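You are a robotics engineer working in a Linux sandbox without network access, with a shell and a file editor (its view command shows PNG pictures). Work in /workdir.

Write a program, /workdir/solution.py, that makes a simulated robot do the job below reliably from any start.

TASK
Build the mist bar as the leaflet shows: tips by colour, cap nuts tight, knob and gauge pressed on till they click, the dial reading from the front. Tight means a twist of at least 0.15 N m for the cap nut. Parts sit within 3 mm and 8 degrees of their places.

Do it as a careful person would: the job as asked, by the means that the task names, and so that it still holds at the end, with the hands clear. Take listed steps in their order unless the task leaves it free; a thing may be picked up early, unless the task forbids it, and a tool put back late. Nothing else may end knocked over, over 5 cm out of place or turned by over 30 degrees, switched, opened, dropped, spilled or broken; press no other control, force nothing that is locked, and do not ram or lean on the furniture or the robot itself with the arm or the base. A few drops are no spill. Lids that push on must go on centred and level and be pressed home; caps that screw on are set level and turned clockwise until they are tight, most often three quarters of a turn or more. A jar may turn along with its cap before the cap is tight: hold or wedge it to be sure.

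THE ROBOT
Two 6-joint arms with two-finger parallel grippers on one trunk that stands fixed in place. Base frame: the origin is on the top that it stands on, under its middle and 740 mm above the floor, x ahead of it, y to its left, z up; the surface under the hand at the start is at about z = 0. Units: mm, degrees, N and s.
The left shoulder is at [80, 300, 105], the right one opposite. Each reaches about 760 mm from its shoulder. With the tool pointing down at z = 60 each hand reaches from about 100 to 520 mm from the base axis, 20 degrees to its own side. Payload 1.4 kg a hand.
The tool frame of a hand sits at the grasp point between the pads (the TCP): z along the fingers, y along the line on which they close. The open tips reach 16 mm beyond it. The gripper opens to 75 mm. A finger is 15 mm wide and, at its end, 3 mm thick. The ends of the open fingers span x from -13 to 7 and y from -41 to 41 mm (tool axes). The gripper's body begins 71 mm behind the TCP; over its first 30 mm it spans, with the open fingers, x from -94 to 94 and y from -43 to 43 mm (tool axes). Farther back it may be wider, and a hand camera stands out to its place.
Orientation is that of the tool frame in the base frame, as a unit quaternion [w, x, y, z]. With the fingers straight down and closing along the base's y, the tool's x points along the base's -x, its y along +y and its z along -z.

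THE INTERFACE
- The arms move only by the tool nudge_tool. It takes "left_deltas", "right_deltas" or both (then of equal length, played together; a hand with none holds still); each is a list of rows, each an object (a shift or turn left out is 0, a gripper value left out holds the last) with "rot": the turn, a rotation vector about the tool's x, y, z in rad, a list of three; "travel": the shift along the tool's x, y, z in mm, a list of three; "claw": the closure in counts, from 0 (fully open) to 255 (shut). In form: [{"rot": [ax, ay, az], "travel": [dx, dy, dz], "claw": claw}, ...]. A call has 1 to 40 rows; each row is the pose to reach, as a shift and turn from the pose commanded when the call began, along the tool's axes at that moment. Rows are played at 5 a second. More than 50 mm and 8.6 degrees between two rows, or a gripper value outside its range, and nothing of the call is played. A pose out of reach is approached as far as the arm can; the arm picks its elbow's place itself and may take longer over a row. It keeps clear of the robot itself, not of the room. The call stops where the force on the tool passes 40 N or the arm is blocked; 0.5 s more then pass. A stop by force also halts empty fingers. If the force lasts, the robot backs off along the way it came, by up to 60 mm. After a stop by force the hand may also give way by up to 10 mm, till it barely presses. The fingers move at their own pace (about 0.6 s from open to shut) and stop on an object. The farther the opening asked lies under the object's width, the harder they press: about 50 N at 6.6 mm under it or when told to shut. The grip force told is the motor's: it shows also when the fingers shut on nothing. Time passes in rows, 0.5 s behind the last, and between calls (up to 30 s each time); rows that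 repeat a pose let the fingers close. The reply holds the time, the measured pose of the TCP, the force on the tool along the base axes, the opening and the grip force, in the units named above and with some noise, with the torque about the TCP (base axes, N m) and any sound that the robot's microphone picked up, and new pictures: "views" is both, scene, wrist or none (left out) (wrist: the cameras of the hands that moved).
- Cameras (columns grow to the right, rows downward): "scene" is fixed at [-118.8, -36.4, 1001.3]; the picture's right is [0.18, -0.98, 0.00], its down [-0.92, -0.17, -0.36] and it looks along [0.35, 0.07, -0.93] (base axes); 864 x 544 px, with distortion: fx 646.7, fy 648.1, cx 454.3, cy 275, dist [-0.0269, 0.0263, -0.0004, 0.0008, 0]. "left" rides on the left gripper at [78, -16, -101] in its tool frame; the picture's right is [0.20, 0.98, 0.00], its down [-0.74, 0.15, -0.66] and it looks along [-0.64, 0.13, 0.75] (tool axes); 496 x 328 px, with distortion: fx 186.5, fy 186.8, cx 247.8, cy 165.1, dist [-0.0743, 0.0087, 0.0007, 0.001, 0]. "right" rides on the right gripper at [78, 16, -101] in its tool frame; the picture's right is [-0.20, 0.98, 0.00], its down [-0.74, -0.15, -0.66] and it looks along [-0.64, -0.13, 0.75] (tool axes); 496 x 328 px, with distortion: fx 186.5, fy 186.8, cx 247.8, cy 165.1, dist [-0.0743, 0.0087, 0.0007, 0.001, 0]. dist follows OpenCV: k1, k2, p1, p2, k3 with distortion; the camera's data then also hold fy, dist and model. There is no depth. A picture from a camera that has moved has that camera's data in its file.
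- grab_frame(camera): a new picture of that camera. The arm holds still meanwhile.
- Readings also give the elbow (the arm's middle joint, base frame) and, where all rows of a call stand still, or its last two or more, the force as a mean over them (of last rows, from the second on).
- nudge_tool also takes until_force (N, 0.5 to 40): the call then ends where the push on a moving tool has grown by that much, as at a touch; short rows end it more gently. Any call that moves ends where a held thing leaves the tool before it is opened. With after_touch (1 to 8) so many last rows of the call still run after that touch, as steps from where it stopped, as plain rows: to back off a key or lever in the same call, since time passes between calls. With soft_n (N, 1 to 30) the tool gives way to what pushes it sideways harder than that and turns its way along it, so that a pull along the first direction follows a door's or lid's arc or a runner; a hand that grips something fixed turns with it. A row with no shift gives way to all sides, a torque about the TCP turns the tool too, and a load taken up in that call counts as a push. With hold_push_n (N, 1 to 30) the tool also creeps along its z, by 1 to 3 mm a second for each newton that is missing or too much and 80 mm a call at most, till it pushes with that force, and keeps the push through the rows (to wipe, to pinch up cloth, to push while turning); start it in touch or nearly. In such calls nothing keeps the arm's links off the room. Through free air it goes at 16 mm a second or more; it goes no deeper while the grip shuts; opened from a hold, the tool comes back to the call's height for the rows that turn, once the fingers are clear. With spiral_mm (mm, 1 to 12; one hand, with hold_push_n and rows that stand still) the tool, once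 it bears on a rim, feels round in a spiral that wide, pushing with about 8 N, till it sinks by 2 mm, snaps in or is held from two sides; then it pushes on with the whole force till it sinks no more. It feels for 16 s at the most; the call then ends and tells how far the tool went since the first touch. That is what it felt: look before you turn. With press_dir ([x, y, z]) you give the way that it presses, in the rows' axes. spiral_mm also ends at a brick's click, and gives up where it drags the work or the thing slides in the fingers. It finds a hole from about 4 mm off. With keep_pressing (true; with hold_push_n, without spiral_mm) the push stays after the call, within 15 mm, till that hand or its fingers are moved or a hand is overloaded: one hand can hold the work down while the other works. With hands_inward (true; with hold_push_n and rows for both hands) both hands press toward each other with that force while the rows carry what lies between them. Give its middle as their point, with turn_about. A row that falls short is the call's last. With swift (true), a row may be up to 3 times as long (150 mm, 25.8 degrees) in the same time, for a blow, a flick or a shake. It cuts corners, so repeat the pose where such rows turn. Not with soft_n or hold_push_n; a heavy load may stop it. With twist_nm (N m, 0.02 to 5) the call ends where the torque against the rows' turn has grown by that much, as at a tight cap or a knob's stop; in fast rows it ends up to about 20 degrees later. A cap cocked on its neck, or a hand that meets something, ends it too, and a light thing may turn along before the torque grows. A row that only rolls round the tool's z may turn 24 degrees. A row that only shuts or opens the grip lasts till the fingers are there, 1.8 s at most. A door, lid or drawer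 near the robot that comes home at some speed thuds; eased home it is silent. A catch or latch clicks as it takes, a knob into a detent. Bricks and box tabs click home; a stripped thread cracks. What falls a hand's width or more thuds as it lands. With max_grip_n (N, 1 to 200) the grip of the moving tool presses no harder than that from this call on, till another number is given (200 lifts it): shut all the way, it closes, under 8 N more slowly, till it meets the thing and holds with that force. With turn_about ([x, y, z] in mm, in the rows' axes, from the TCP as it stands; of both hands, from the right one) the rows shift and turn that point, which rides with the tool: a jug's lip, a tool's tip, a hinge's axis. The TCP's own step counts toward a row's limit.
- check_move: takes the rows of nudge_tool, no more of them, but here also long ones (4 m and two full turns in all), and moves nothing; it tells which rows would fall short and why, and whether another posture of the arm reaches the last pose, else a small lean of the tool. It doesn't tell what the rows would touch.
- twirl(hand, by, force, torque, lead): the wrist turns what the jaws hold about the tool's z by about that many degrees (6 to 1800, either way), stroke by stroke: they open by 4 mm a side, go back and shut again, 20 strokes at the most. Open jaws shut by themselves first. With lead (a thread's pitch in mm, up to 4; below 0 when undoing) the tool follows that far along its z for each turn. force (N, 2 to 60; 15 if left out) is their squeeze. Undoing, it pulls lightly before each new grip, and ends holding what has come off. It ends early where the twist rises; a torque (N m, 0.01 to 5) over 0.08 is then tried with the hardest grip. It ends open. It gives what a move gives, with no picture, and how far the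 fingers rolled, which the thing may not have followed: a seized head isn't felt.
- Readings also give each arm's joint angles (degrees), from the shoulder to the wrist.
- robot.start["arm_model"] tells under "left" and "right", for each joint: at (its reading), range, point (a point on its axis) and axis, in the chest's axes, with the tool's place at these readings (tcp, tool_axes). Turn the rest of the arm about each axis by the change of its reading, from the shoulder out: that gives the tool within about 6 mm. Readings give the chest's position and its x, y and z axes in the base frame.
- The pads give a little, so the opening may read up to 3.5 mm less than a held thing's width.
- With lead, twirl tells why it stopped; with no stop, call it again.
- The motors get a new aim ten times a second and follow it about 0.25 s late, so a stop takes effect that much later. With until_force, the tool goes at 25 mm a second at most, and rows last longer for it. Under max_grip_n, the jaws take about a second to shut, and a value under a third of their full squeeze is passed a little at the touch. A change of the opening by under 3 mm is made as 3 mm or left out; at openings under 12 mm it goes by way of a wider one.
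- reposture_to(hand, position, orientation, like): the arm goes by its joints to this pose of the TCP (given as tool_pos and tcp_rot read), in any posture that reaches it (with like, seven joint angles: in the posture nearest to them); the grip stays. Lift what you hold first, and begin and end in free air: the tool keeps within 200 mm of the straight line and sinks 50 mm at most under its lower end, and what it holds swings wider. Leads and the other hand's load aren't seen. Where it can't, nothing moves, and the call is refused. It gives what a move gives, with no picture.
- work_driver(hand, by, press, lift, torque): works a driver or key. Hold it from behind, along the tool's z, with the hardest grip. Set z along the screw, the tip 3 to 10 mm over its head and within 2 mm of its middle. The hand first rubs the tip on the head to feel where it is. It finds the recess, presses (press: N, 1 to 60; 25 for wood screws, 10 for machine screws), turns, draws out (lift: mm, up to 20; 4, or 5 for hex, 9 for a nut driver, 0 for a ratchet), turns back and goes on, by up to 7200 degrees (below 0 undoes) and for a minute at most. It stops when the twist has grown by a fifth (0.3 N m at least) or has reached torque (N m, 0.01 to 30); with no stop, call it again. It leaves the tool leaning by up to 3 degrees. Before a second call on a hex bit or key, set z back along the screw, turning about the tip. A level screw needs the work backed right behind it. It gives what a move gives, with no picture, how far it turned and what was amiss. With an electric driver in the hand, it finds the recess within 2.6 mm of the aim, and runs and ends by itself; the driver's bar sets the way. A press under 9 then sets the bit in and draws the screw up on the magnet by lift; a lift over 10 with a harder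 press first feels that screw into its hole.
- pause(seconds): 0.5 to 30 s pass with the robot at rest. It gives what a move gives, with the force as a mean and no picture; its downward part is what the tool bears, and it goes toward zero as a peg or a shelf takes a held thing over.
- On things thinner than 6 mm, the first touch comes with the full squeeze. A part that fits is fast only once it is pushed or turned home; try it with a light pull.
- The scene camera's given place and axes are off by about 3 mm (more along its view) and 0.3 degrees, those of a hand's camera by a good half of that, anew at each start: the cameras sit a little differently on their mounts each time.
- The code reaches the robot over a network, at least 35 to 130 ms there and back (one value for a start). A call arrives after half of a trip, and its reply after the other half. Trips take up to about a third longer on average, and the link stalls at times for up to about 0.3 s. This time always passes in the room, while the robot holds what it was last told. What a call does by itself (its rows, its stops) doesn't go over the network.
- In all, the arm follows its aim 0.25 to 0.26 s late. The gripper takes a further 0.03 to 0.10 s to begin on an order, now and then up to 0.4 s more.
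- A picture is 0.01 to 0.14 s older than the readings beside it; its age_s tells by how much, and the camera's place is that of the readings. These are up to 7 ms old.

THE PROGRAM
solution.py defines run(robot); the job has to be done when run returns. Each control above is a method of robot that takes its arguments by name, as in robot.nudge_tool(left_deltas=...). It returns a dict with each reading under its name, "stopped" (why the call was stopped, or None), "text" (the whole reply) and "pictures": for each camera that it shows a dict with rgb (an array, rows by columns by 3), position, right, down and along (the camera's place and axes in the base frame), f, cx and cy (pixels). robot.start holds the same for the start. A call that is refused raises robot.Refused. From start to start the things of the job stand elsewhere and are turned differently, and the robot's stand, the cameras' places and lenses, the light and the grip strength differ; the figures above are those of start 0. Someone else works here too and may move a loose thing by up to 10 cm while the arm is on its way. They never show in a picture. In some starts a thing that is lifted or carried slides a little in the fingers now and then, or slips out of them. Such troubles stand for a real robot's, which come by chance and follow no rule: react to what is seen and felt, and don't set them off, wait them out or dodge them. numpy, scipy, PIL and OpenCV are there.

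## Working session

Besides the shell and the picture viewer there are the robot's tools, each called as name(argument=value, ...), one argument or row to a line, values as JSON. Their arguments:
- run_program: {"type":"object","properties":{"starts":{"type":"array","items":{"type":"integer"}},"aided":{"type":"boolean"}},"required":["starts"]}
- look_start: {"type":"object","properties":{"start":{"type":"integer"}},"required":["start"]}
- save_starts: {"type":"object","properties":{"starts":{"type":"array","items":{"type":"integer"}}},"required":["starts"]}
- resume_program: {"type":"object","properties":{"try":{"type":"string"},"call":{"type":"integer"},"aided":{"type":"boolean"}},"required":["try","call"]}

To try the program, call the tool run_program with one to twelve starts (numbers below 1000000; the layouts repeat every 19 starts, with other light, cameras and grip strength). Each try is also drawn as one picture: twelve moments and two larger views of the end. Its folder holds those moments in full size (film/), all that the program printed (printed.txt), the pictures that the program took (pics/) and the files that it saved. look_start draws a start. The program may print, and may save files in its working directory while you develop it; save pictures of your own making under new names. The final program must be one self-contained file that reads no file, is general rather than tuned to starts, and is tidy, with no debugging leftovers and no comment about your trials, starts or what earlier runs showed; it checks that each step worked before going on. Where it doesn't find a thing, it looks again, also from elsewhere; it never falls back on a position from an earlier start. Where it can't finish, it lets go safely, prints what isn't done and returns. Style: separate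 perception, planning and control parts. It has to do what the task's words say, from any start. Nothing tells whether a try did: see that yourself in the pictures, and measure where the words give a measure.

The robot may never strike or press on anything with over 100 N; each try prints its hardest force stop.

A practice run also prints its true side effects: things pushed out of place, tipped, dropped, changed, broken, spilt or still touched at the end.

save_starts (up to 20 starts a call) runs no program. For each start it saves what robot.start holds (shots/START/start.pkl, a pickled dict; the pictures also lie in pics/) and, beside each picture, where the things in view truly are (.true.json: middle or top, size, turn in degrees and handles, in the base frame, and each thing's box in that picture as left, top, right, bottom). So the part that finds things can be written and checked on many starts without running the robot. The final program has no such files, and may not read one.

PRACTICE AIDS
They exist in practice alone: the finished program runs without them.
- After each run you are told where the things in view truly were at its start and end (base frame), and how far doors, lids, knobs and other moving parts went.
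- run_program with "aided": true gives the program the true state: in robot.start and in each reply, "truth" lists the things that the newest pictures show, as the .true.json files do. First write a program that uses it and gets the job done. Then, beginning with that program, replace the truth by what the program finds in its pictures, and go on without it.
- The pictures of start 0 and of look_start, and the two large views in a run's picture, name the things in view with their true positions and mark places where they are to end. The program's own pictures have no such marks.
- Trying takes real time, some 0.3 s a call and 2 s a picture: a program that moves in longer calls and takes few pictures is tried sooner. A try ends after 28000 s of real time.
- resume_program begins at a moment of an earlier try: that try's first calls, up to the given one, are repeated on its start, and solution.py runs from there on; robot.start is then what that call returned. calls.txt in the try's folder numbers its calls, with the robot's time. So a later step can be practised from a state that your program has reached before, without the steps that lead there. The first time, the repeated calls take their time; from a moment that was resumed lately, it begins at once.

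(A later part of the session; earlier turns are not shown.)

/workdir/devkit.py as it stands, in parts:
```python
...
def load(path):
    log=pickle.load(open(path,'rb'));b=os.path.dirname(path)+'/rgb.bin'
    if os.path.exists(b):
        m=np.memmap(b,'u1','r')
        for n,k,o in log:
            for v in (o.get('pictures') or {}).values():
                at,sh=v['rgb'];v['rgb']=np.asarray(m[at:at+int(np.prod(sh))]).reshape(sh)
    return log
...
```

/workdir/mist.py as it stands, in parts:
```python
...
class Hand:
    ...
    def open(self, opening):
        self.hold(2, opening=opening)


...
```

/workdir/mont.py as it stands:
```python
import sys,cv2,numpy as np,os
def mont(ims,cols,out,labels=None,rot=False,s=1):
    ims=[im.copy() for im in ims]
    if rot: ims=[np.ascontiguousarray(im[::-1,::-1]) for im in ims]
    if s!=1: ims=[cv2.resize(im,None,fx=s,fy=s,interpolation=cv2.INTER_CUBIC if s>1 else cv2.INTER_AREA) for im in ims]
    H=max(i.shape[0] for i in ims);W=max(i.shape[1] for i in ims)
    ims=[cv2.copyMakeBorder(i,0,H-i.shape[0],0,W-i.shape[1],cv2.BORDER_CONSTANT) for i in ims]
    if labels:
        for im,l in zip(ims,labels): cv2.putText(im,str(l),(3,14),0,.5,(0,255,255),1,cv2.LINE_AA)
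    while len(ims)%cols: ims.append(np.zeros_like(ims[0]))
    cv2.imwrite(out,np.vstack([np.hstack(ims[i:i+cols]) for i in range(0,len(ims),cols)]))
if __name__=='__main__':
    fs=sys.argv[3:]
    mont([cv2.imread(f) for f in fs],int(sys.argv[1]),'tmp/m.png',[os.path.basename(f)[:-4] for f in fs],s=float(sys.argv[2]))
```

```bash
cd /workdir; cat runs/0[2-4]*/log.txt 2>/dev/null | grep -a "snapped before" | awk '{print $3}' | sort -n | uniq -c; grep -a -l "passed its limit\|force on the tool" runs/*/log.txt | head; grep -a -h "STOP.*force on" runs/*/log.txt | cut -c1-160 | head -20; python - <<'E'
import pickle
L=pickle.load(open('runs/044_start61/log.pkl','rb'))
print(type(L),len(L)); 
e=L[-5]; print(type(e), e.keys() if hasattr(e,'keys') else [type(x) for x in e])
E
```

```text
      1 15
      5 19
     55 23
     46 27
runs/033_start27/log.txt
  STOP stopped in row 2 (left hand): the force on the tool passed its limit at 40 N (the readings 190
  STOP stopped in row 2 (right hand): the force on the tool passed its limit at 40 N (the reading 298
  STOP stopped in row 1 (left hand): the force on the tool passed its limit at 40 N (the readings 413
<class 'list'> 798
<class 'tuple'> [<class 'str'>, <class 'dict'>, <class 'dict'>]
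```

```bash
cd /workdir; python - <<'E'
import pickle,glob,numpy as np
for d in sorted(glob.glob('runs/044_*')):
    L=pickle.load(open(d+'/log.pkl','rb'))
    out=[]
    for i,(n,a,r) in enumerate(L):
        t=r.get('text','')
        if 'heard:' in t and any(s in t.partition('heard:')[2] for s in ('snap','click')):
            side='left' if 'left_deltas' in a else 'right'
            out.append((i,side,[np.round(L[j][2][side+'_force'][2]) for j in range(i-5,i+1)]))
    print(d[5:],out)
E
grep -a -B6 -A4 "STOP.*force on" runs/033_start27/log.txt | cut -c1-170
```

```text
044_start61 [(752, 'right', [np.float64(-0.0), np.float64(-0.0), np.float64(-1.0), np.float64(-0.0), np.float64(0.0), np.float64(-0.0)]), (791, 'right', [np.float64(0.0), np.float64(1.0), np.float64(5.0), np.float64(10.0), np.float64(15.0), np.float64(18.0)])]
044_start62 [(757, 'right', [np.float64(0.0), np.float64(-1.0), np.float64(1.0), np.float64(0.0), np.float64(-0.0), np.float64(1.0)]), (791, 'right', [np.float64(2.0), np.float64(5.0), np.float64(10.0), np.float64(12.0), np.float64(17.0), np.float64(22.0)])]
044_start63 [(712, 'right', [np.float64(-1.0), np.float64(-1.0), np.float64(-1.0), np.float64(0.0), np.float64(0.0), np.float64(-0.0)]), (746, 'right', [np.float64(0.0), np.float64(3.0), np.float64(4.0), np.float64(11.0), np.float64(14.0), np.float64(18.0)])]
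044_start64 [(659, 'right', [np.float64(1.0), np.float64(-0.0), np.float64(-0.0), np.float64(1.0), np.float64(1.0), np.float64(0.0)]), (698, 'right', [np.float64(-1.0), np.float64(2.0), np.float64(4.0), np.float64(9.0), np.float64(14.0), np.float64(16.0)])]
044_start65 [(660, 'right', [np.float64(0.0), np.float64(-0.0), np.float64(0.0), np.float64(-1.0), np.float64(0.0), np.float64(-1.0)]), (692, 'right', [np.float64(-0.0), np.float64(3.0), np.float64(4.0), np.float64(10.0), np.float64(14.0), np.float64(19.0)])]
044_start66 [(661, 'right', [np.float64(0.0), np.float64(1.0), np.float64(-0.0), np.float64(-0.0), np.float64(0.0), np.float64(-0.0)]), (695, 'right', [np.float64(1.0), np.float64(3.0), np.float64(5.0), np.float64(10.0), np.float64(15.0), np.float64(18.0)])]
044_start67 [(658, 'right', [np.float64(-0.0), np.float64(0.0), np.float64(-0.0), np.float64(0.0), np.float64(0.0), np.float64(1.0)]), (690, 'right', [np.float64(-2.0), np.float64(4.0), np.float64(5.0), np.float64(8.0), np.float64(15.0), np.float64(18.0)])]
044_start68 [(688, 'right', [np.float64(0.0), np.float64(-1.0), np.float64(-1.0), np.float64(-0.0), np.float64(-0.0), np.float64(-0.0)]), (723, 'right', [np.float64(-1.0), np.float64(1.0), np.float64(-1.0), np.float64(-0.0), np.float64(0.0), np.float64(-1.0)])]
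044_start69 [(674, 'right', [np.float64(-0.0), np.float64(-0.0), np.float64(-0.0), np.float64(0.0), np.float64(0.0), np.float64(-0.0)]), (710, 'right', [np.float64(0.0), np.float64(3.0), np.float64(4.0), np.float64(11.0), np.float64(14.0), np.float64(18.0)])]
044_start70 [(669, 'right', [np.float64(0.0), np.float64(1.0), np.float64(0.0), np.float64(1.0), np.float64(-0.0), np.float64(1.0)]), (708, 'right', [np.float64(1.0), np.float64(5.0), np.float64(6.0), np.float64(10.0), np.float64(15.0), np.float64(18.0)])]
   track 1.50 (-0.3 -1.4 -0.0) T(2.3 0.6 0.1) t180 z0-4
   track 1.43 (-0.1 -0.9 -0.0) T(2.3 1.5 0.1) t180 z0-4
  floor 1.0 err -0.2 [-1.0, 1.5, 3.8]
   track 1.23 (1.2 -0.0 0.0) T(1.1 1.5 0.3) t180 z0-4
   track 1.18 (-0.4 -0.0 -0.0) T(1.5 1.5 0.3) t180 z0-4
  take tries 2 miss [0.79 0.17 0.5 ]
  STOP stopped in row 2 (left hand): the force on the tool passed its limit at 40 N (the readings 190
TROUBLE the left hand was stopped in row 2 (left hand): the force on the tool passed its limit at 40 N (the readings are from after the stop); the commanded pose is now t
LOOK AGAIN 193
seal 2 right 0/30 45/30 cost 14.7 [284.66   6.38   1.85] -> [ 325.53 -109.53   53.  ] call 216
   track 1.39 (-0.4 0.3 -0.0) T(1.7 -0.7 0.2) t180 z0-4
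--
seal 2 right 0/30 15/30 cost 19.5 [285.19   4.79   1.85] -> [ 325.53 -109.53   53.  ] call 288
   track 1.44 (-1.7 1.9 -0.0) T(3.5 -1.7 0.1) t180 z0-4
   track 1.46 (0.3 0.1 0.0) T(3.2 -1.8 0.1) t180 z0-4
  floor 1.0 err 0.6 [-1.8, -2.3, 3.3]
   track 1.44 (-0.9 0.1 -0.0) T(4.1 -2.0 -0.4) t180 z0-4 old
  take tries 1 miss [-0.57  0.92 -0.23]
  STOP stopped in row 2 (right hand): the force on the tool passed its limit at 40 N (the reading 298
TROUBLE the right hand was stopped in row 2 (right hand): the force on the tool passed its limit at 40 N (the readings are from after the stop); the commanded pose is now
LOOK AGAIN 301
seal 2 left 0/30 -90/30 cost 22.3 [284.45   5.47   1.85] -> [ 325.53 -109.53   53.  ] call 327
   track 1.55 (-0.2 -1.6 -0.0) T(2.8 1.2 0.1) t180 z0-4
--
   track 1.54 (-0.1 -0.5 -0.0) T(2.6 1.7 0.1) t180 z0-4
  floor 1.0 err 0.0 [-1.1, 2.3, 4.1]
   track 1.40 (1.4 0.6 0.0) T(1.2 1.1 0.1) t180 z0-4
   track 1.39 (0.1 0.0 0.0) T(1.1 1.1 0.1) t180 z0-4
   track 1.40 (-0.6 -0.2 -0.0) T(1.7 1.3 0.1) t180 z0-4
  take tries 3 miss [0.92 0.25 0.48]
  STOP stopped in row 1 (left hand): the force on the tool passed its limit at 40 N (the readings 413
TROUBLE the left hand was stopped in row 1 (left hand): the force on the tool passed its limit at 40 N (the readings are from after the stop); the commanded pose is now t
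LOOK AGAIN 416
seal 2 right 0/30 -15/30 cost 27.8 [285.21   2.79   1.85] -> [ 325.53 -109.53   53.  ] call 439
   track 1.47 (-1.2 1.8 -0.0) T(2.9 -1.6 0.1) t180 z0-4
```

```bash
cd /workdir; cat > solution.py <<'E'
def run(robot):
    print(robot.start["text"][:1800])
    r = robot.nudge_tool(right_deltas=[{"travel": [0, 0, 0]}], views="wrist")
    print(r["text"][:900])
E
```

```text
(no output)
```

resume_program(
  try="045_start72",
  call=761,
)

```text
start 72: the program ran to its end; ended at 1309 s after 1 calls; force stops 1, the hardest at 40 N; side effects: mist gauge is still touched; picture: runs/046_start72/film.png
truly, at the start (base frame, mm): green strainer middle [155.0, 194.0, 18.0], turned -177.0 degrees; black seal middle [232.0, 245.0, 14.0], turned -90.0 degrees; red spray tip middle [155.0, -241.0, 13.0], turned -152.0 degrees; green strainer middle [195.0, 9.0, 18.0], turned 89.0 degrees; black seal middle [232.0, 190.0, 14.0], turned -90.0 degrees; yellow spray tip middle [176.0, -65.0, 9.0], turned -82.0 degrees; green strainer middle [375.0, 212.0, 18.0], turned -165.0 degrees; black seal middle [232.0, 135.0, 14.0], turned -90.0 degrees; blue spray tip middle [179.0, -216.0, 13.0], turned -115.0 degrees; brass valve spool middle [160.0, 131.0, 19.0], turned -12.0 degrees; cap nut middle [291.0, 54.0, 13.0], turned -100.0 degrees; cap nut middle [283.0, 1.0, 13.0], turned -76.0 degrees; cap nut middle [288.0, -67.0, 13.0], turned -75.0 degrees; orange valve knob middle [392.0, 276.0, 9.0], turned -105.0 degrees; pressure gauge middle [216.0, -278.0, 23.0], turned -115.0 degrees; strainer board middle [258.0, 190.0, 9.0], turned -90.0 degrees
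truly, at the end (base frame, mm): red spray tip middle [377.0, 50.0, 66.0], turned -50.0 degrees; yellow spray tip middle [377.0, -10.0, 66.0], turned -102.0 degrees; green strainer middle [377.0, -10.0, 44.0], turned -171.0 degrees; blue spray tip middle [377.0, -70.0, 66.0], turned 120.0 degrees; cap nut middle [377.0, 50.0, 51.0], turned -149.0 degrees; cap nut middle [377.0, -70.0, 51.0], turned -158.0 degrees; cap nut middle [377.0, -10.0, 51.0], turned -132.0 degrees; orange valve knob middle [377.0, 115.0, 57.0], turned -120.0 degrees; pressure gauge middle [373.0, -135.0, 62.0], turned -92.0 degrees; tip board middle [208.0, -230.0, 7.0], turned -115.0 degrees; strainer board middle [258.0, 190.0, 9.0], turned -90.0 degrees; leaflet middle [586.0, 108.0, 133.0], turned -80.0 degrees
time_s: 1308.0
left_tool_pos: [229.7, 358.3, 139.9]
left_tcp_rot: [-0.006, -0.16, 0.987, -0.014]
left_force: [-1.0, -0.6, 0.0]
left_mean force: [1.02, -0.12, 0.08]
left_ft_torque: [0.01, -0.02, 0.03]
left_width: 42.0
left_grip_force: 0.2
left_joint angles: [-20.0, -9.6, 0.0, 110.2, 80.5, 88.5, -1.6]
left_elbow: [36.9, 292.0, 365.1]
right_tool_pos: [369.6, -125.0, 75.5]
right_tcp_rot: [0.012, 0.016, 1.0, 0.016]
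right_force: [2.6, 1.4, 3.8]
right_mean force: [-2.18, 0.17, 28.67]
right_ft_torque: [-0.07, 0.2, 0.0]
right_width: 39.1
right_grip_force: 38.4
right_joint angles: [25.7, 25.7, 0.0, 84.0, 68.3, 89.0, 27.6]
right_elbow: [181.0, -241.1, 343.2]
right joints allow a turn about the tool's z of: [90.0, -150.0]
chest position: [0.3, 0.1, 105.1]
chest axes: [[1.0, 0.0, 0.0001], [0.0, 1.0, 0.0], [-0.0001, 0.0, 1.0]]
stops so far: 1, the hardest at 40 N
stopped in row 3 (right hand): the force on the tool passed its limit at 40 N (the readings are from after the stop); the commanded pose is now the measured one
time_s: 1308.8
left_tool_pos: [229.6, 358.3, 139.9]
left_tcp_rot: [-0.007, -0.16, 0.987, -0.014]
left_force: [-0.6, -0.4, -0.7]
left_mean force: [-0.15, -0.56, 0.14]
left_ft_torque: [-0.01, 0.03, 0.02]
left_width: 42.0
left_grip_force: 0.0
left_joint angles: [-20.0, -9.7, 0.0, 110.2, 80.5, 88.5, -1.6]
left_elbow: [36.9, 292.0, 365.1]
right_tool_pos: [370.0, -125.1, 75.3]
right_tcp_rot: [0.013, 0.016, 1.0, 0.016]
right_force: [1.1, 0.9, 3.8]
right_mean force: [0.87, 0.4, 4.34]
right_ft_torque: [-0.03, 0.06, 0.0]
right_width: 39.1
right_grip_force: 38.8
right_joint angles: [25.7, 25.7, 0.0, 84.0, 68.2, 89.1, 27.6]
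right_elbow: [181.0, -241.1, 343.2]
right joints allow a turn about the tool's z of: [90.0, -150.0]
chest position: [0.3, 0.1, 105.1]
chest axes: [[1.0, 0.0, 0.0001], [0.0, 1.0, 0.0], [-0.0001, 0.0, 1.0]]
stops so far: 1, the hardest at 40 N
```

```bash
cd /workdir; cp final.py solution.py; cmp solution.py bak/final_044.py && echo restored
```

```text
restored
```

run_program(
  starts=[81,82,83,84,85,86,87,88,89,90,91,92],
)

```text
start 81: the program ran to its end; ended at 1461 s after 777 calls; force stops 0; side effects: none; picture: runs/047_start81/film.png
truly, at the start (base frame, mm): green strainer middle [104.0, 122.0, 18.0], turned -28.0 degrees; black seal middle [264.0, 201.0, 14.0], turned -97.0 degrees; red spray tip middle [191.0, -348.0, 13.0], turned -86.0 degrees; green strainer middle [384.0, 146.0, 18.0], turned -149.0 degrees; black seal middle [256.0, 147.0, 14.0], turned -97.0 degrees; yellow spray tip middle [202.0, -261.0, 13.0], turned -166.0 degrees; green strainer middle [462.0, 92.0, 18.0], turned -54.0 degrees; black seal middle [249.0, 92.0, 14.0], turned -97.0 degrees; blue spray tip middle [187.0, -293.0, 13.0], turned -86.0 degrees; cap nut middle [247.0, 1.0, 13.0], turned -138.0 degrees; cap nut middle [276.0, -61.0, 13.0], turned -79.0 degrees; cap nut middle [211.0, -89.0, 13.0], turned -100.0 degrees; orange valve knob middle [494.0, 164.0, 9.0], turned 89.0 degrees; pressure gauge middle [250.0, -329.0, 23.0], turned -86.0 degrees; tip board middle [219.0, -291.0, 7.0], turned -86.0 degrees; strainer board middle [282.0, 143.0, 9.0], turned -97.0 degrees
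truly, at the end (base frame, mm): red spray tip middle [377.0, 0.0, 66.0], turned -104.0 degrees; yellow spray tip middle [376.0, -60.0, 66.0], turned -127.0 degrees; blue spray tip middle [377.0, -120.0, 66.0], turned -116.0 degrees; cap nut middle [377.0, 0.0, 51.0], turned 179.0 degrees; cap nut middle [377.0, -60.0, 51.0], turned -151.0 degrees; cap nut middle [377.0, -120.0, 51.0], turned -124.0 degrees; orange valve knob middle [377.0, 65.0, 57.0], turned 29.0 degrees; pressure gauge middle [377.0, -185.0, 53.0], turned -90.0 degrees; tip board middle [219.0, -291.0, 7.0], turned -86.0 degrees; strainer board middle [282.0, 143.0, 9.0], turned -97.0 degrees; leaflet middle [599.0, -139.0, 133.0], turned -90.0 degrees
Trying again, as the left hand was stopped in row 6 (left hand): the held thing left the tool; the commanded pose is now the measured one.

start 82: the program ran to its end; ended at 1592 s after 837 calls; force stops 0; side effects: none; picture: runs/047_start82/film.png
truly, at the start (base frame, mm): green strainer middle [219.0, 121.0, 18.0], turned -95.0 degrees; black seal middle [174.0, 294.0, 14.0], turned -68.0 degrees; green strainer middle [413.0, 38.0, 18.0], turned -81.0 degrees; black seal middle [195.0, 243.0, 14.0], turned -68.0 degrees; yellow spray tip middle [180.0, -31.0, 9.0], turned -100.0 degrees; green strainer middle [253.0, 95.0, 18.0], turned 175.0 degrees; black seal middle [216.0, 193.0, 14.0], turned -68.0 degrees; brass valve spool middle [235.0, -84.0, 7.0], turned -11.0 degrees; cap nut middle [294.0, 94.0, 13.0], turned -87.0 degrees; cap nut middle [237.0, 39.0, 13.0], turned -72.0 degrees; cap nut middle [291.0, -59.0, 13.0], turned -107.0 degrees; orange valve knob middle [360.0, 413.0, 9.0], turned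 -179.0 degrees; pressure gauge middle [249.0, -237.0, 23.0], turned -101.0 degrees; strainer board middle [219.0, 253.0, 9.0], turned -68.0 degrees; tip board middle [229.0, -193.0, 7.0], turned -101.0 degrees; leaflet middle [560.0, 137.0, 133.0], turned -85.0 degrees
truly, at the end (base frame, mm): red spray tip middle [376.0, 100.0, 66.0], turned -165.0 degrees; yellow spray tip middle [377.0, 40.0, 66.0], turned -76.0 degrees; blue spray tip middle [376.0, -20.0, 66.0], turned -75.0 degrees; cap nut middle [377.0, -20.0, 51.0], turned 154.0 degrees; cap nut middle [377.0, 100.0, 51.0], turned -97.0 degrees; cap nut middle [377.0, 40.0, 51.0], turned -156.0 degrees; orange valve knob middle [377.0, 165.0, 57.0], turned 135.0 degrees; pressure gauge middle [377.0, -85.0, 53.0], turned -90.0 degrees; strainer board middle [219.0, 253.0, 9.0], turned -68.0 degrees; tip board middle [229.0, -193.0, 7.0], turned -101.0 degrees; leaflet middle [560.0, 137.0, 133.0], turned -85.0 degrees
Trying again, as the cap nut is not where it was.
Trying again, as the left hand was stopped in row 5 (left hand): the held thing left the tool; the commanded pose is now the measured one.

start 83: the program ran to its end; ended at 1207 s after 712 calls; force stops 0; side effects: none; picture: runs/047_start83/film.png
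truly, at the start (base frame, mm): green strainer middle [107.0, 180.0, 18.0], turned -64.0 degrees; red spray tip middle [319.0, -384.0, 13.0], turned -112.0 degrees; green strainer middle [362.0, 184.0, 18.0], turned -144.0 degrees; yellow spray tip middle [211.0, -136.0, 9.0], turned 85.0 degrees; green strainer middle [82.0, 113.0, 18.0], turned -75.0 degrees; black seal middle [232.0, 85.0, 14.0], turned -90.0 degrees; blue spray tip middle [355.0, -333.0, 13.0], turned -68.0 degrees; brass valve spool middle [221.0, -239.0, 19.0], turned -146.0 degrees; cap nut middle [295.0, -1.0, 13.0], turned -99.0 degrees; cap nut middle [270.0, -59.0, 13.0], turned 16.0 degrees; cap nut middle [296.0, -198.0, 13.0], turned -112.0 degrees; orange valve knob middle [427.0, 153.0, 9.0], turned 162.0 degrees; pressure gauge middle [381.0, -393.0, 23.0], turned -112.0 degrees; tip board middle [369.0, -345.0, 7.0], turned -112.0 degrees; strainer board middle [258.0, 140.0, 9.0], turned -90.0 degrees; leaflet middle [609.0, 18.0, 133.0], turned -90.0 degrees
truly, at the end (base frame, mm): red spray tip middle [377.0, 0.0, 66.0], turned -98.0 degrees; yellow spray tip middle [377.0, -61.0, 66.0], turned 72.0 degrees; blue spray tip middle [377.0, -121.0, 66.0], turned -87.0 degrees; cap nut middle [377.0, 0.0, 51.0], turned -158.0 degrees; cap nut middle [377.0, -60.0, 51.0], turned -19.0 degrees; cap nut middle [377.0, -120.0, 51.0], turned -139.0 degrees; orange valve knob middle [377.0, 65.0, 57.0], turned 147.0 degrees; pressure gauge middle [377.0, -185.0, 53.0], turned -90.0 degrees; tip board middle [369.0, -345.0, 7.0], turned -112.0 degrees; strainer board middle [258.0, 140.0, 9.0], turned -90.0 degrees

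start 84: the program ran to its end; ended at 1183 s after 708 calls; force stops 0; side effects: none; picture: runs/047_start84/film.png
truly, at the start (base frame, mm): green strainer middle [469.0, 177.0, 18.0], turned -158.0 degrees; red spray tip middle [228.0, -423.0, 13.0], turned -100.0 degrees; green strainer middle [132.0, 39.0, 18.0], turned -40.0 degrees; black seal middle [199.0, 101.0, 14.0], turned -95.0 degrees; yellow spray tip middle [234.0, -297.0, 13.0], turned 76.0 degrees; green strainer middle [366.0, 161.0, 18.0], turned 31.0 degrees; black seal middle [194.0, 46.0, 14.0], turned -95.0 degrees; blue spray tip middle [227.0, -355.0, 13.0], turned -165.0 degrees; brass valve spool middle [273.0, -75.0, 19.0], turned 56.0 degrees; cap nut middle [180.0, -43.0, 13.0], turned -85.0 degrees; cap nut middle [232.0, -229.0, 13.0], turned 95.0 degrees; cap nut middle [224.0, -142.0, 13.0], turned -87.0 degrees; orange valve knob middle [400.0, 78.0, 9.0], turned -121.0 degrees; pressure gauge middle [290.0, -419.0, 23.0], turned -100.0 degrees; tip board middle [269.0, -374.0, 7.0], turned -100.0 degrees; leaflet middle [564.0, -186.0, 133.0], turned -88.0 degrees
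truly, at the end (base frame, mm): red spray tip middle [327.0, -50.0, 66.0], turned 2.0 degrees; yellow spray tip middle [327.0, -110.0, 66.0], turned 131.0 degrees; blue spray tip middle [326.0, -170.0, 66.0], turned -108.0 degrees; cap nut middle [327.0, -50.0, 51.0], turned -163.0 degrees; cap nut middle [327.0, -170.0, 51.0], turned 43.0 degrees; cap nut middle [327.0, -110.0, 51.0], turned -107.0 degrees; orange valve knob middle [327.0, 15.0, 57.0], turned -91.0 degrees; pressure gauge middle [327.0, -235.0, 53.0], turned -90.0 degrees; tip board middle [269.0, -374.0, 7.0], turned -100.0 degrees; strainer board middle [225.0, 98.0, 9.0], turned -95.0 degrees; leaflet middle [564.0, -186.0, 133.0], turned -88.0 degrees

start 85: the program ran to its end; ended at 1213 s after 709 calls; force stops 0; side effects: none; picture: runs/047_start85/film.png
truly, at the start (base frame, mm): green strainer middle [252.0, 205.0, 18.0], turned -67.0 degrees; black seal middle [216.0, 115.0, 14.0], turned -67.0 degrees; red spray tip middle [205.0, -439.0, 13.0], turned 17.0 degrees; green strainer middle [396.0, 164.0, 18.0], turned -158.0 degrees; black seal middle [237.0, 64.0, 14.0], turned -67.0 degrees; yellow spray tip middle [203.0, -328.0, 13.0], turned 32.0 degrees; green strainer middle [138.0, -139.0, 18.0], turned 76.0 degrees; black seal middle [258.0, 13.0, 14.0], turned -67.0 degrees; blue spray tip middle [204.0, -398.0, 13.0], turned -84.0 degrees; cap nut middle [216.0, -81.0, 13.0], turned -82.0 degrees; cap nut middle [245.0, -133.0, 13.0], turned -98.0 degrees; orange valve knob middle [378.0, 79.0, 9.0], turned 92.0 degrees; pressure gauge middle [267.0, -432.0, 23.0], turned -84.0 degrees; leaflet middle [535.0, -208.0, 133.0], turned -95.0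 degrees; tip board middle [235.0, -395.0, 7.0], turned -84.0 degrees; strainer board middle [261.0, 74.0, 9.0], turned -67.0 degrees
truly, at the end (base frame, mm): red spray tip middle [376.0, -100.0, 66.0], turned -168.0 degrees; yellow spray tip middle [377.0, -160.0, 66.0], turned 44.0 degrees; blue spray tip middle [377.0, -220.0, 66.0], turned -29.0 degrees; cap nut middle [377.0, -160.0, 51.0], turned -179.0 degrees; cap nut middle [377.0, -100.0, 51.0], turned -178.0 degrees; cap nut middle [377.0, -220.0, 51.0], turned -164.0 degrees; orange valve knob middle [377.0, -35.0, 57.0], turned 77.0 degrees; pressure gauge middle [377.0, -285.0, 53.0], turned -90.0 degrees; tip board middle [235.0, -395.0, 7.0], turned -84.0 degrees; strainer board middle [261.0, 74.0, 9.0], turned -67.0 degrees; leaflet middle [535.0, -208.0, 133.0], turned -95.0 degrees

start 86: the program ran to its end; ended at 1356 s after 787 calls; force stops 0; side effects: none; picture: runs/047_start86/film.png
truly, at the start (base frame, mm): green strainer middle [148.0, -101.0, 18.0], turned -56.0 degrees; black seal middle [251.0, 93.0, 14.0], turned -92.0 degrees; red spray tip middle [276.0, -444.0, 13.0], turned -70.0 degrees; green strainer middle [167.0, -56.0, 18.0], turned -111.0 degrees; black seal middle [249.0, 38.0, 14.0], turned -92.0 degrees; yellow spray tip middle [260.0, -350.0, 13.0], turned -156.0 degrees; green strainer middle [274.0, -85.0, 18.0], turned -6.0 degrees; black seal middle [247.0, -16.0, 14.0], turned -92.0 degrees; blue spray tip middle [257.0, -393.0, 13.0], turned -70.0 degrees; brass valve spool middle [165.0, -490.0, 19.0], turned 0.0 degrees; cap nut middle [213.0, -118.0, 13.0], turned -106.0 degrees; cap nut middle [301.0, -144.0,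 13.0], turned 164.0 degrees; cap nut middle [288.0, -231.0, 13.0], turned 135.0 degrees; orange valve knob middle [470.0, 128.0, 9.0], turned 179.0 degrees; pressure gauge middle [327.0, -410.0, 23.0], turned -70.0 degrees; tip board middle [287.0, -382.0, 7.0], turned -70.0 degrees
truly, at the end (base frame, mm): red spray tip middle [377.0, -100.0, 66.0], turned 5.0 degrees; yellow spray tip middle [377.0, -160.0, 66.0], turned -126.0 degrees; blue spray tip middle [377.0, -220.0, 66.0], turned -7.0 degrees; cap nut middle [377.0, -220.0, 51.0], turned -146.0 degrees; cap nut middle [377.0, -160.0, 51.0], turned 150.0 degrees; cap nut middle [377.0, -100.0, 51.0], turned 109.0 degrees; orange valve knob middle [377.0, -35.0, 57.0], turned -31.0 degrees; pressure gauge middle [377.0, -285.0, 53.0], turned -90.0 degrees; tip board middle [287.0, -382.0, 7.0], turned -70.0 degrees; strainer board middle [275.0, 37.0, 9.0], turned -92.0 degrees
Trying again, as the knob can't be set down the way it is held.

start 87: the program ran to its end; ended at 1145 s after 690 calls; force stops 0; side effects: none; picture: runs/047_start87/film.png
truly, at the start (base frame, mm): green strainer middle [173.0, 456.0, 18.0], turned 79.0 degrees; black seal middle [242.0, 508.0, 14.0], turned -88.0 degrees; red spray tip middle [77.0, 101.0, 13.0], turned -110.0 degrees; green strainer middle [416.0, 314.0, 18.0], turned 137.0 degrees; black seal middle [245.0, 453.0, 14.0], turned -88.0 degrees; yellow spray tip middle [115.0, 204.0, 13.0], turned -110.0 degrees; green strainer middle [302.0, 309.0, 18.0], turned 96.0 degrees; black seal middle [247.0, 398.0, 14.0], turned -88.0 degrees; blue spray tip middle [93.0, 140.0, 13.0], turned 11.0 degrees; cap nut middle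 [212.0, 319.0, 13.0], turned -75.0 degrees; cap nut middle [282.0, 247.0, 13.0], turned -100.0 degrees; cap nut middle [289.0, 188.0, 13.0], turned -57.0 degrees; orange valve knob middle [389.0, 567.0, 9.0], turned 23.0 degrees; pressure gauge middle [139.0, 94.0, 23.0], turned -110.0 degrees; strainer board middle [271.0, 454.0, 9.0], turned -88.0 degrees
truly, at the end (base frame, mm): red spray tip middle [377.0, 300.0, 66.0], turned -66.0 degrees; yellow spray tip middle [376.0, 240.0, 66.0], turned -51.0 degrees; blue spray tip middle [377.0, 180.0, 66.0], turned 116.0 degrees; cap nut middle [377.0, 180.0, 51.0], turned 161.0 degrees; cap nut middle [377.0, 300.0, 51.0], turned -88.0 degrees; cap nut middle [377.0, 240.0, 51.0], turned -98.0 degrees; pressure gauge middle [377.0, 115.0, 53.0], turned -90.0 degrees; strainer board middle [271.0, 454.0, 9.0], turned -88.0 degrees; tip board middle [126.0, 141.0, 7.0], turned -110.0 degrees; leaflet middle [587.0, 366.0, 133.0], turned -84.0 degrees

start 88: the program ran to its end; ended at 1184 s after 704 calls; force stops 0; side effects: none; picture: runs/047_start88/film.png
truly, at the start (base frame, mm): green strainer middle [130.0, 136.0, 18.0], turned 43.0 degrees; black seal middle [199.0, 247.0, 14.0], turned -90.0 degrees; red spray tip middle [183.0, -313.0, 13.0], turned -87.0 degrees; green strainer middle [130.0, 0.0, 18.0], turned -113.0 degrees; black seal middle [199.0, 192.0, 14.0], turned -90.0 degrees; yellow spray tip middle [177.0, -203.0, 13.0], turned -87.0 degrees; green strainer middle [236.0, 87.0, 18.0], turned 176.0 degrees; black seal middle [199.0, 137.0, 14.0], turned -90.0 degrees; blue spray tip middle [180.0, -258.0, 13.0], turned -87.0 degrees; brass valve spool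 middle [147.0, -44.0, 19.0], turned 133.0 degrees; cap nut middle [204.0, 45.0, 13.0], turned 1.0 degrees; cap nut middle [256.0, -39.0, 13.0], turned -87.0 degrees; cap nut middle [243.0, -118.0, 13.0], turned -94.0 degrees; orange valve knob middle [335.0, 202.0, 9.0], turned 163.0 degrees; pressure gauge middle [242.0, -295.0, 23.0], turned -87.0 degrees; tip board middle [212.0, -256.0, 7.0], turned -87.0 degrees
truly, at the end (base frame, mm): red spray tip middle [327.0, 50.0, 66.0], turned 59.0 degrees; yellow spray tip middle [327.0, -10.0, 66.0], turned -31.0 degrees; blue spray tip middle [327.0, -70.0, 66.0], turned 52.0 degrees; cap nut middle [327.0, 50.0, 51.0], turned 4.0 degrees; cap nut middle [327.0, -10.0, 51.0], turned -130.0 degrees; cap nut middle [327.0, -70.0, 51.0], turned -106.0 degrees; orange valve knob middle [327.0, 115.0, 57.0], turned 89.0 degrees; pressure gauge middle [327.0, -135.0, 53.0], turned -89.0 degrees; tip board middle [212.0, -256.0, 7.0], turned -87.0 degrees; strainer board middle [225.0, 192.0, 9.0], turned -90.0 degrees

start 89: the program ran to its end; ended at 1164 s after 722 calls; force stops 0; side effects: none; picture: runs/047_start89/film.png
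truly, at the start (base frame, mm): green strainer middle [441.0, 40.0, 18.0], turned -13.0 degrees; black seal middle [232.0, 95.0, 14.0], turned -90.0 degrees; red spray tip middle [271.0, -475.0, 13.0], turned -94.0 degrees; green strainer middle [136.0, -26.0, 18.0], turned 101.0 degrees; black seal middle [232.0, 40.0, 14.0], turned -90.0 degrees; yellow spray tip middle [279.0, -365.0, 13.0], turned -94.0 degrees; green strainer middle [275.0, -79.0, 18.0], turned -15.0 degrees; black seal middle [232.0, -15.0, 14.0], turned -90.0 degrees; blue spray tip middle [275.0, -420.0, 13.0], turned -94.0 degrees; cap nut middle [208.0, -103.0, 13.0], turned -116.0 degrees; cap nut middle [292.0, -138.0, 13.0], turned -106.0 degrees; cap nut middle [201.0, -172.0, 13.0], turned -69.0 degrees; orange valve knob middle [393.0, 122.0, 9.0], turned -57.0 degrees; pressure gauge middle [332.0, -464.0, 23.0], turned -94.0 degrees; leaflet middle [552.0, -276.0, 133.0], turned -97.0 degrees; tip board middle [307.0, -422.0, 7.0], turned -94.0 degrees
truly, at the end (base frame, mm): red spray tip middle [376.0, -100.0, 66.0], turned -81.0 degrees; yellow spray tip middle [377.0, -160.0, 66.0], turned -13.0 degrees; blue spray tip middle [377.0, -220.0, 66.0], turned -63.0 degrees; cap nut middle [377.0, -220.0, 51.0], turned -141.0 degrees; cap nut middle [377.0, -160.0, 51.0], turned -108.0 degrees; cap nut middle [377.0, -100.0, 51.0], turned -103.0 degrees; orange valve knob middle [377.0, -35.0, 57.0], turned -72.0 degrees; pressure gauge middle [377.0, -285.0, 53.0], turned -90.0 degrees; tip board middle [307.0, -422.0, 7.0], turned -94.0 degrees; leaflet middle [552.0, -276.0, 133.0], turned -97.0 degrees; strainer board middle [258.0, 40.0, 9.0], turned -90.0 degrees

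start 90: the program ran to its end; ended at 1513 s after 825 calls; force stops 0; side effects: none; picture: runs/047_start90/film.png
truly, at the start (base frame, mm): green strainer middle [282.0, 129.0, 18.0], turned -11.0 degrees; black seal middle [171.0, 297.0, 14.0], turned -94.0 degrees; red spray tip middle [234.0, -234.0, 13.0], turned -89.0 degrees; green strainer middle [474.0, 98.0, 18.0], turned 11.0 degrees; black seal middle [167.0, 242.0, 14.0], turned -94.0 degrees; yellow spray tip middle [232.0, -124.0, 13.0], turned -89.0 degrees; green strainer middle [165.0, 40.0, 18.0], turned 10.0 degrees; black seal middle [163.0, 187.0, 14.0], turned -94.0 degrees; blue spray tip middle [248.0, -188.0, 13.0], turned 92.0 degrees; brass valve spool middle [124.0, 10.0, 19.0], turned 115.0 degrees; cap nut middle [306.0, 174.0, 13.0], turned -86.0 degrees; cap nut middle [254.0, 68.0, 13.0], turned -103.0 degrees; cap nut middle [242.0, -44.0, 13.0], turned -103.0 degrees; orange valve knob middle [334.0, 279.0, 9.0], turned -131.0 degrees; pressure gauge middle [293.0, -218.0, 23.0], turned -89.0 degrees; tip board middle [265.0, -178.0, 7.0], turned -89.0 degrees
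truly, at the end (base frame, mm): red spray tip middle [377.0, 100.0, 66.0], turned -122.0 degrees; yellow spray tip middle [376.0, 40.0, 66.0], turned -138.0 degrees; blue spray tip middle [376.0, -20.0, 66.0], turned 150.0 degrees; cap nut middle [377.0, 100.0, 51.0], turned -97.0 degrees; cap nut middle [377.0, -20.0, 51.0], turned -167.0 degrees; cap nut middle [377.0, 40.0, 51.0], turned -149.0 degrees; orange valve knob middle [377.0, 165.0, 57.0], turned -147.0 degrees; pressure gauge middle [377.0, -85.0, 53.0], turned -90.0 degrees; strainer board middle [193.0, 241.0, 9.0], turned -94.0 degrees; tip board middle [265.0, -178.0, 7.0], turned -89.0 degrees
Trying again, as the seal jams.
Trying again, as the cap nut is not where it was.

start 91: the program ran to its end; ended at 1535 s after 861 calls; force stops 0; side effects: none; picture: runs/047_start91/film.png
truly, at the start (base frame, mm): red spray tip middle [155.0, -241.0, 13.0], turned -152.0 degrees; green strainer middle [195.0, 9.0, 18.0], turned 89.0 degrees; yellow spray tip middle [176.0, -65.0, 9.0], turned -82.0 degrees; green strainer middle [375.0, 212.0, 18.0], turned -165.0 degrees; black seal middle [232.0, 135.0, 14.0], turned -90.0 degrees; blue spray tip middle [179.0, -216.0, 13.0], turned -115.0 degrees; brass valve spool middle [160.0, 131.0, 19.0], turned -12.0 degrees; cap nut middle [291.0, 54.0, 13.0], turned -100.0 degrees; cap nut middle [283.0, 1.0, 13.0], turned -76.0 degrees; cap nut middle [288.0, -67.0, 13.0], turned -75.0 degrees; orange valve knob middle [392.0, 276.0, 9.0], turned -105.0 degrees; pressure gauge middle [216.0, -278.0, 23.0], turned -115.0 degrees; strainer board middle [258.0, 190.0, 9.0], turned -90.0 degrees; tip board middle [208.0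, -230.0, 7.0], turned -115.0 degrees; leaflet middle [586.0, 108.0, 133.0], turned -80.0 degrees
truly, at the end (base frame, mm): blue spray tip middle [377.0, -70.0, 66.0], turned -119.0 degrees; cap nut middle [377.0, -70.0, 51.0], turned -129.0 degrees; orange valve knob middle [377.0, 115.0, 57.0], turned -75.0 degrees; pressure gauge middle [377.0, -135.0, 53.0], turned -89.0 degrees; tip board middle [208.0, -230.0, 7.0], turned -115.0 degrees; strainer board middle [258.0, 190.0, 9.0], turned -90.0 degrees; leaflet middle [586.0, 108.0, 133.0], turned -80.0 degrees
Trying again, as the red tip is not where it was.
Trying again, as the gauge does not click.

start 92: the program ran to its end; ended at 1263 s after 722 calls; force stops 0; side effects: none; picture: runs/047_start92/film.png
truly, at the start (base frame, mm): green strainer middle [395.0, 123.0, 18.0], turned 84.0 degrees; black seal middle [154.0, 238.0, 14.0], turned -95.0 degrees; red spray tip middle [180.0, -275.0, 13.0], turned -88.0 degrees; green strainer middle [92.0, -76.0, 18.0], turned -159.0 degrees; black seal middle [149.0, 183.0, 14.0], turned -95.0 degrees; yellow spray tip middle [161.0, -69.0, 9.0], turned 72.0 degrees; green strainer middle [287.0, -104.0, 18.0], turned 158.0 degrees; black seal middle [144.0, 129.0, 14.0], turned -95.0 degrees; blue spray tip middle [198.0, -237.0, 13.0], turned 92.0 degrees; brass valve spool middle [324.0, -225.0, 19.0], turned -30.0 degrees; cap nut middle [171.0, 46.0, 13.0], turned -114.0 degrees; cap nut middle [191.0, -15.0, 13.0], turned -83.0 degrees; cap nut middle [255.0, -51.0, 13.0], turned -91.0 degrees; orange valve knob middle [298.0, 239.0, 9.0], turned 119.0 degrees; pressure gauge middle [240.0, -258.0, 23.0], turned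 -88.0 degrees; tip board middle [210.0, -219.0, 7.0], turned -88.0 degrees
truly, at the end (base frame, mm): red spray tip middle [327.0, 50.0, 66.0], turned 1.0 degrees; yellow spray tip middle [327.0, -9.0, 66.0], turned 54.0 degrees; blue spray tip middle [327.0, -70.0, 66.0], turned 67.0 degrees; cap nut middle [327.0, -10.0, 51.0], turned 153.0 degrees; cap nut middle [327.0, 50.0, 51.0], turned -106.0 degrees; cap nut middle [327.0, -70.0, 51.0], turned -67.0 degrees; orange valve knob middle [327.0, 115.0, 57.0], turned 89.0 degrees; pressure gauge middle [327.0, -135.0, 53.0], turned -90.0 degrees; tip board middle [210.0, -219.0, 7.0], turned -88.0 degrees; strainer board middle [175.0, 181.0, 9.0], turned -95.0 degrees
```

```bash
cd /workdir; cmp solution.py final.py && echo same; ls runs/047_start87/pics | grep png | tail -14 | tr '\n' ' '; echo; ls runs/047_start91/pics | grep png | tail -90 | tr '\n' ' '; echo; cat src/i_handling.py | sed -n 180,286p
```

```text
same
716_left.png 717_left.png 719_left.png 720_left.png 724_left.png 725_left.png 726_left.png 727_left.png 728_left.png 730_left.png 731_left.png 732_left.png 733_left.png 743_left.png 
762_left.png 763_left.png 764_left.png 765_left.png 766_left.png 768_left.png 769_left.png 770_left.png 771_left.png 772_left.png 782_left.png 787_right.png 788_right.png 790_right.png 792_right.png 793_right.png 797_right.png 798_right.png 799_right.png 800_right.png 801_right.png 802_right.png 803_right.png 804_right.png 806_right.png 807_right.png 808_right.png 809_right.png 810_right.png 811_right.png 812_right.png 813_right.png 816_right.png 817_right.png 818_right.png 819_right.png 821_right.png 822_right.png 823_right.png 824_right.png 825_right.png 826_right.png 827_right.png 843_right.png 845_right.png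 851_right.png 852_right.png 853_right.png 854_right.png 855_right.png 856_right.png 858_right.png 859_right.png 860_right.png 862_right.png 865_right.png 866_right.png 867_right.png 868_right.png 870_left.png 871_left.png 872_left.png 873_left.png 876_left.png 877_left.png 878_left.png 879_left.png 880_left.png 881_left.png 882_left.png 883_left.png 887_right.png 888_right.png 889_right.png 891_right.png 892_right.png 896_right.png 897_right.png 898_right.png 899_right.png 901_right.png 902_right.png 903_right.png 904_right.png 905_right.png 906_right.png 907_right.png 908_right.png 909_right.png 920_right.png 

    # ---- Fitting

    def miss(self, port):
        """The part's foot, and the way from there to the middle of the rim, as the newest picture shows them."""
        frame = self.held_pose()
        mouth = self.scene.mouth(self.hand.look(), port, [(self.kind.shape, frame)])
        self.shown = frame, mouth  #DEV
        self.worker.offered.add((self.kind, port))
        return frame[:3, 3], mouth + self.kind.fit.entry * Z_AXIS - frame[:3, 3]

    @property
    def depth(self):
        """How far the part's foot is under the rim."""
        return self.kind.fit.entry - (self.hand.tool @ self.hold.frame)[2, 3]

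    def level_axes(self):
        """Level directions along and across the camera's line of sight."""
        across = unit(self.hand.tool[:3, 1] * (1, 1, 0))
        return np.array([np.cross(across, Z_AXIS), across])

    def touch_down(self, port, aside, tolerance=0.45):
        """Aims at the rim's middle, or `aside` it, and lowers the part till it rests."""
        hand = self.hand
        for attempt in range(8):
            foot, miss = self.miss(port)
            falling = hand.slopes(foot)[SHOULDER[0]]
            across = (miss + aside @ self.level_axes() - falling * miss[2] / falling[2]) * (1, 1, 0)
            hovering = abs(miss[2] + self.HOVER) < 1.2
            if hovering and norm(across) < tolerance * (1 + attempt / 6) or attempt == 7:
                break
            if hovering and norm(across) < 2.5:
                hand.inch(foot, across, WRIST, look=True)
            else:
                hand.inch(foot, across + (miss[2] + self.HOVER) * Z_AXIS, SHOULDER + WRIST, look=True)
        trace('   hover', attempt, local(hand, miss), 'lean %.0f' % deg(angle_between(self.shown[0][:3, 2], Z_AXIS)), truth(self.kind, apply(self.shown[0], self.kind.shape.middle) - self.shown[1] + self.scene.port(port)[:3, 3] * (1, 1, 0), hand))  #DEV
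        hand.inch(foot, (miss[2] - self.PROBE - 2 * (not self.hold.height_known)) * Z_AXIS, SHOULDER, 3)

    def back_off(self, port):
        """Lifts the part off the rim on which it stands, after noting how high it sits in the fingers."""
        foot, miss = self.miss(port)
        self.hold.stands_at(self.hand.look(), self.held_pose(), foot[2] + miss[2])
        trace('   rim z %.1f' % miss[2], 'then', local(self.hand, self.miss(port)[1]), truth(self.kind, apply(self.shown[0], self.kind.shape.middle) - self.shown[1] + self.scene.port(port)[:3, 3] * (1, 1, 0), self.hand))  #DEV
        self.hand.inch(foot, self.HOVER * Z_AXIS, SHOULDER, look=True)

    def face_front(self):
        """Turns the gauge about its axis till its dial reads from the front."""
        for tolerance in rad([1.5, 2, 3, 4]):
            frame, tool = self.read_dial(), self.hand.tool
            error = wrap(heading_of(self.move.goal[:, 0]) - heading_of(frame[:, 0]))
            trace('  dial %.1f' % deg(error), yaw_of(self.kind, frame[:3, 3] + 19 * Z_AXIS))  #DEV
            if abs(error) < tolerance:
                return
            self.hand.glide(moved(tool, pivot(tool, frame[:3, 3], error.clip(-0.2, 0.2) * Z_AXIS)), 40, look=True)
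        raise Trouble("the dial does not come round to the front")

    def engage(self, port):
        """Gets the part started in or on its place. Tells whether that worked."""
        hand, fit = self.hand, self.kind.fit
        self.carry([self.move.goal], fit.entry - fit.seat + 10)
        hand.glide(shifted(hand.tool, self.miss(port)[1] + 5 * Z_AXIS), 40, look=True)
        if self.move.part.keyed:
            self.face_front()
        search = HoleSearch()
        for _ in range(8):
            if not self.hold.height_known:
                self.touch_down(port, np.array([0, 4.0]), 1.0)
                self.back_off(port)
            self.touch_down(port, search.next_place())
            if 0.7 < self.depth < self.CAUGHT + 1:
                hand.wiggle()
            trace('  peck %.1f' % self.depth, hand.reply[hand.side + '_force'])  #DEV
            if self.depth > self.CAUGHT:
                return True
            search.rule_out(self.level_axes() @ -self.miss(port)[1])
            shot(self, port)  #DEV
            if self.depth < 0.7:
                self.back_off(port)
            else:
                hand.inch(hand.tool[:3, 3], (self.depth + self.HOVER) * Z_AXIS, SHOULDER, look=True)
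        self.hold.height_known = False
        return False

    def sink(self):
        """Lowers the engaged part as far as the fingers allow."""
        hand, fit = self.hand, self.kind.fit
        for attempt in range(4):
            short = fit.entry - fit.release - self.depth
            if short < 1 + attempt / 2 or attempt > 1 and short < 0.4 * self.depth:
                trace('  sunk', attempt, '%.1f' % short, 'tips %.1f' % apply(hand.tool, FINGERTIP)[:, 2].min(), truth(self.kind, apply(hand.tool @ self.hold.frame, self.kind.shape.middle), hand))  #DEV
                return
            hand.glide(raised(hand.tool, -short - 2), 15)
            if attempt:
                hand.wiggle()
        raise Trouble(f"the {self.kind.name} jams")

    def snap_home(self, clicks):
        """Presses the engaged part till the hand has heard more than so many clicks."""
        self.hand.glide(raised(self.hand.tool, self.depth + self.kind.fit.seat - self.kind.fit.entry), 15)
        for force in (5, 10, 15, 19, 23, 27, 31, 34):
            if self.hand.clicks > clicks:
                trace('  snapped before', force, yaw_of(self.kind, self.hand.tool[:3, 3]))  #DEV
                return
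            self.hand.press(force)
        if self.hand.clicks == clicks:
            raise Trouble(f"the {self.kind.name} does not click")
```

```bash
cd /workdir; python - <<'E'
import cv2,numpy as np,os
from mont import mont
P='runs/047_start91/pics/'
fs=[P+f+'.png' for f in ['782_left','803_right','804_right','808_right','813_right','818_right','823_right','827_right','843_right','845_right','909_right','920_right']]
ims=[cv2.imread(f) for f in fs]
ims=[im if i in (0,) else im for i,im in enumerate(ims)]
ims=[im[60:260,130:400] if 0<i<8 else cv2.resize(im,(302,200),interpolation=cv2.INTER_AREA)[:, 16:286] for i,im in enumerate(ims)]
mont(ims,4,'tmp/m.png',[os.path.basename(f) for f in fs],rot=True,s=1.4)
P='runs/047_start87/pics/'
fs=[P+'743_left.png','runs/047_start91/pics/782_left.png']
mont([cv2.imread(f) for f in fs],2,'tmp/m2.png',['87','91'],rot=True,s=1.3)
E
```

```text
(no output)
```

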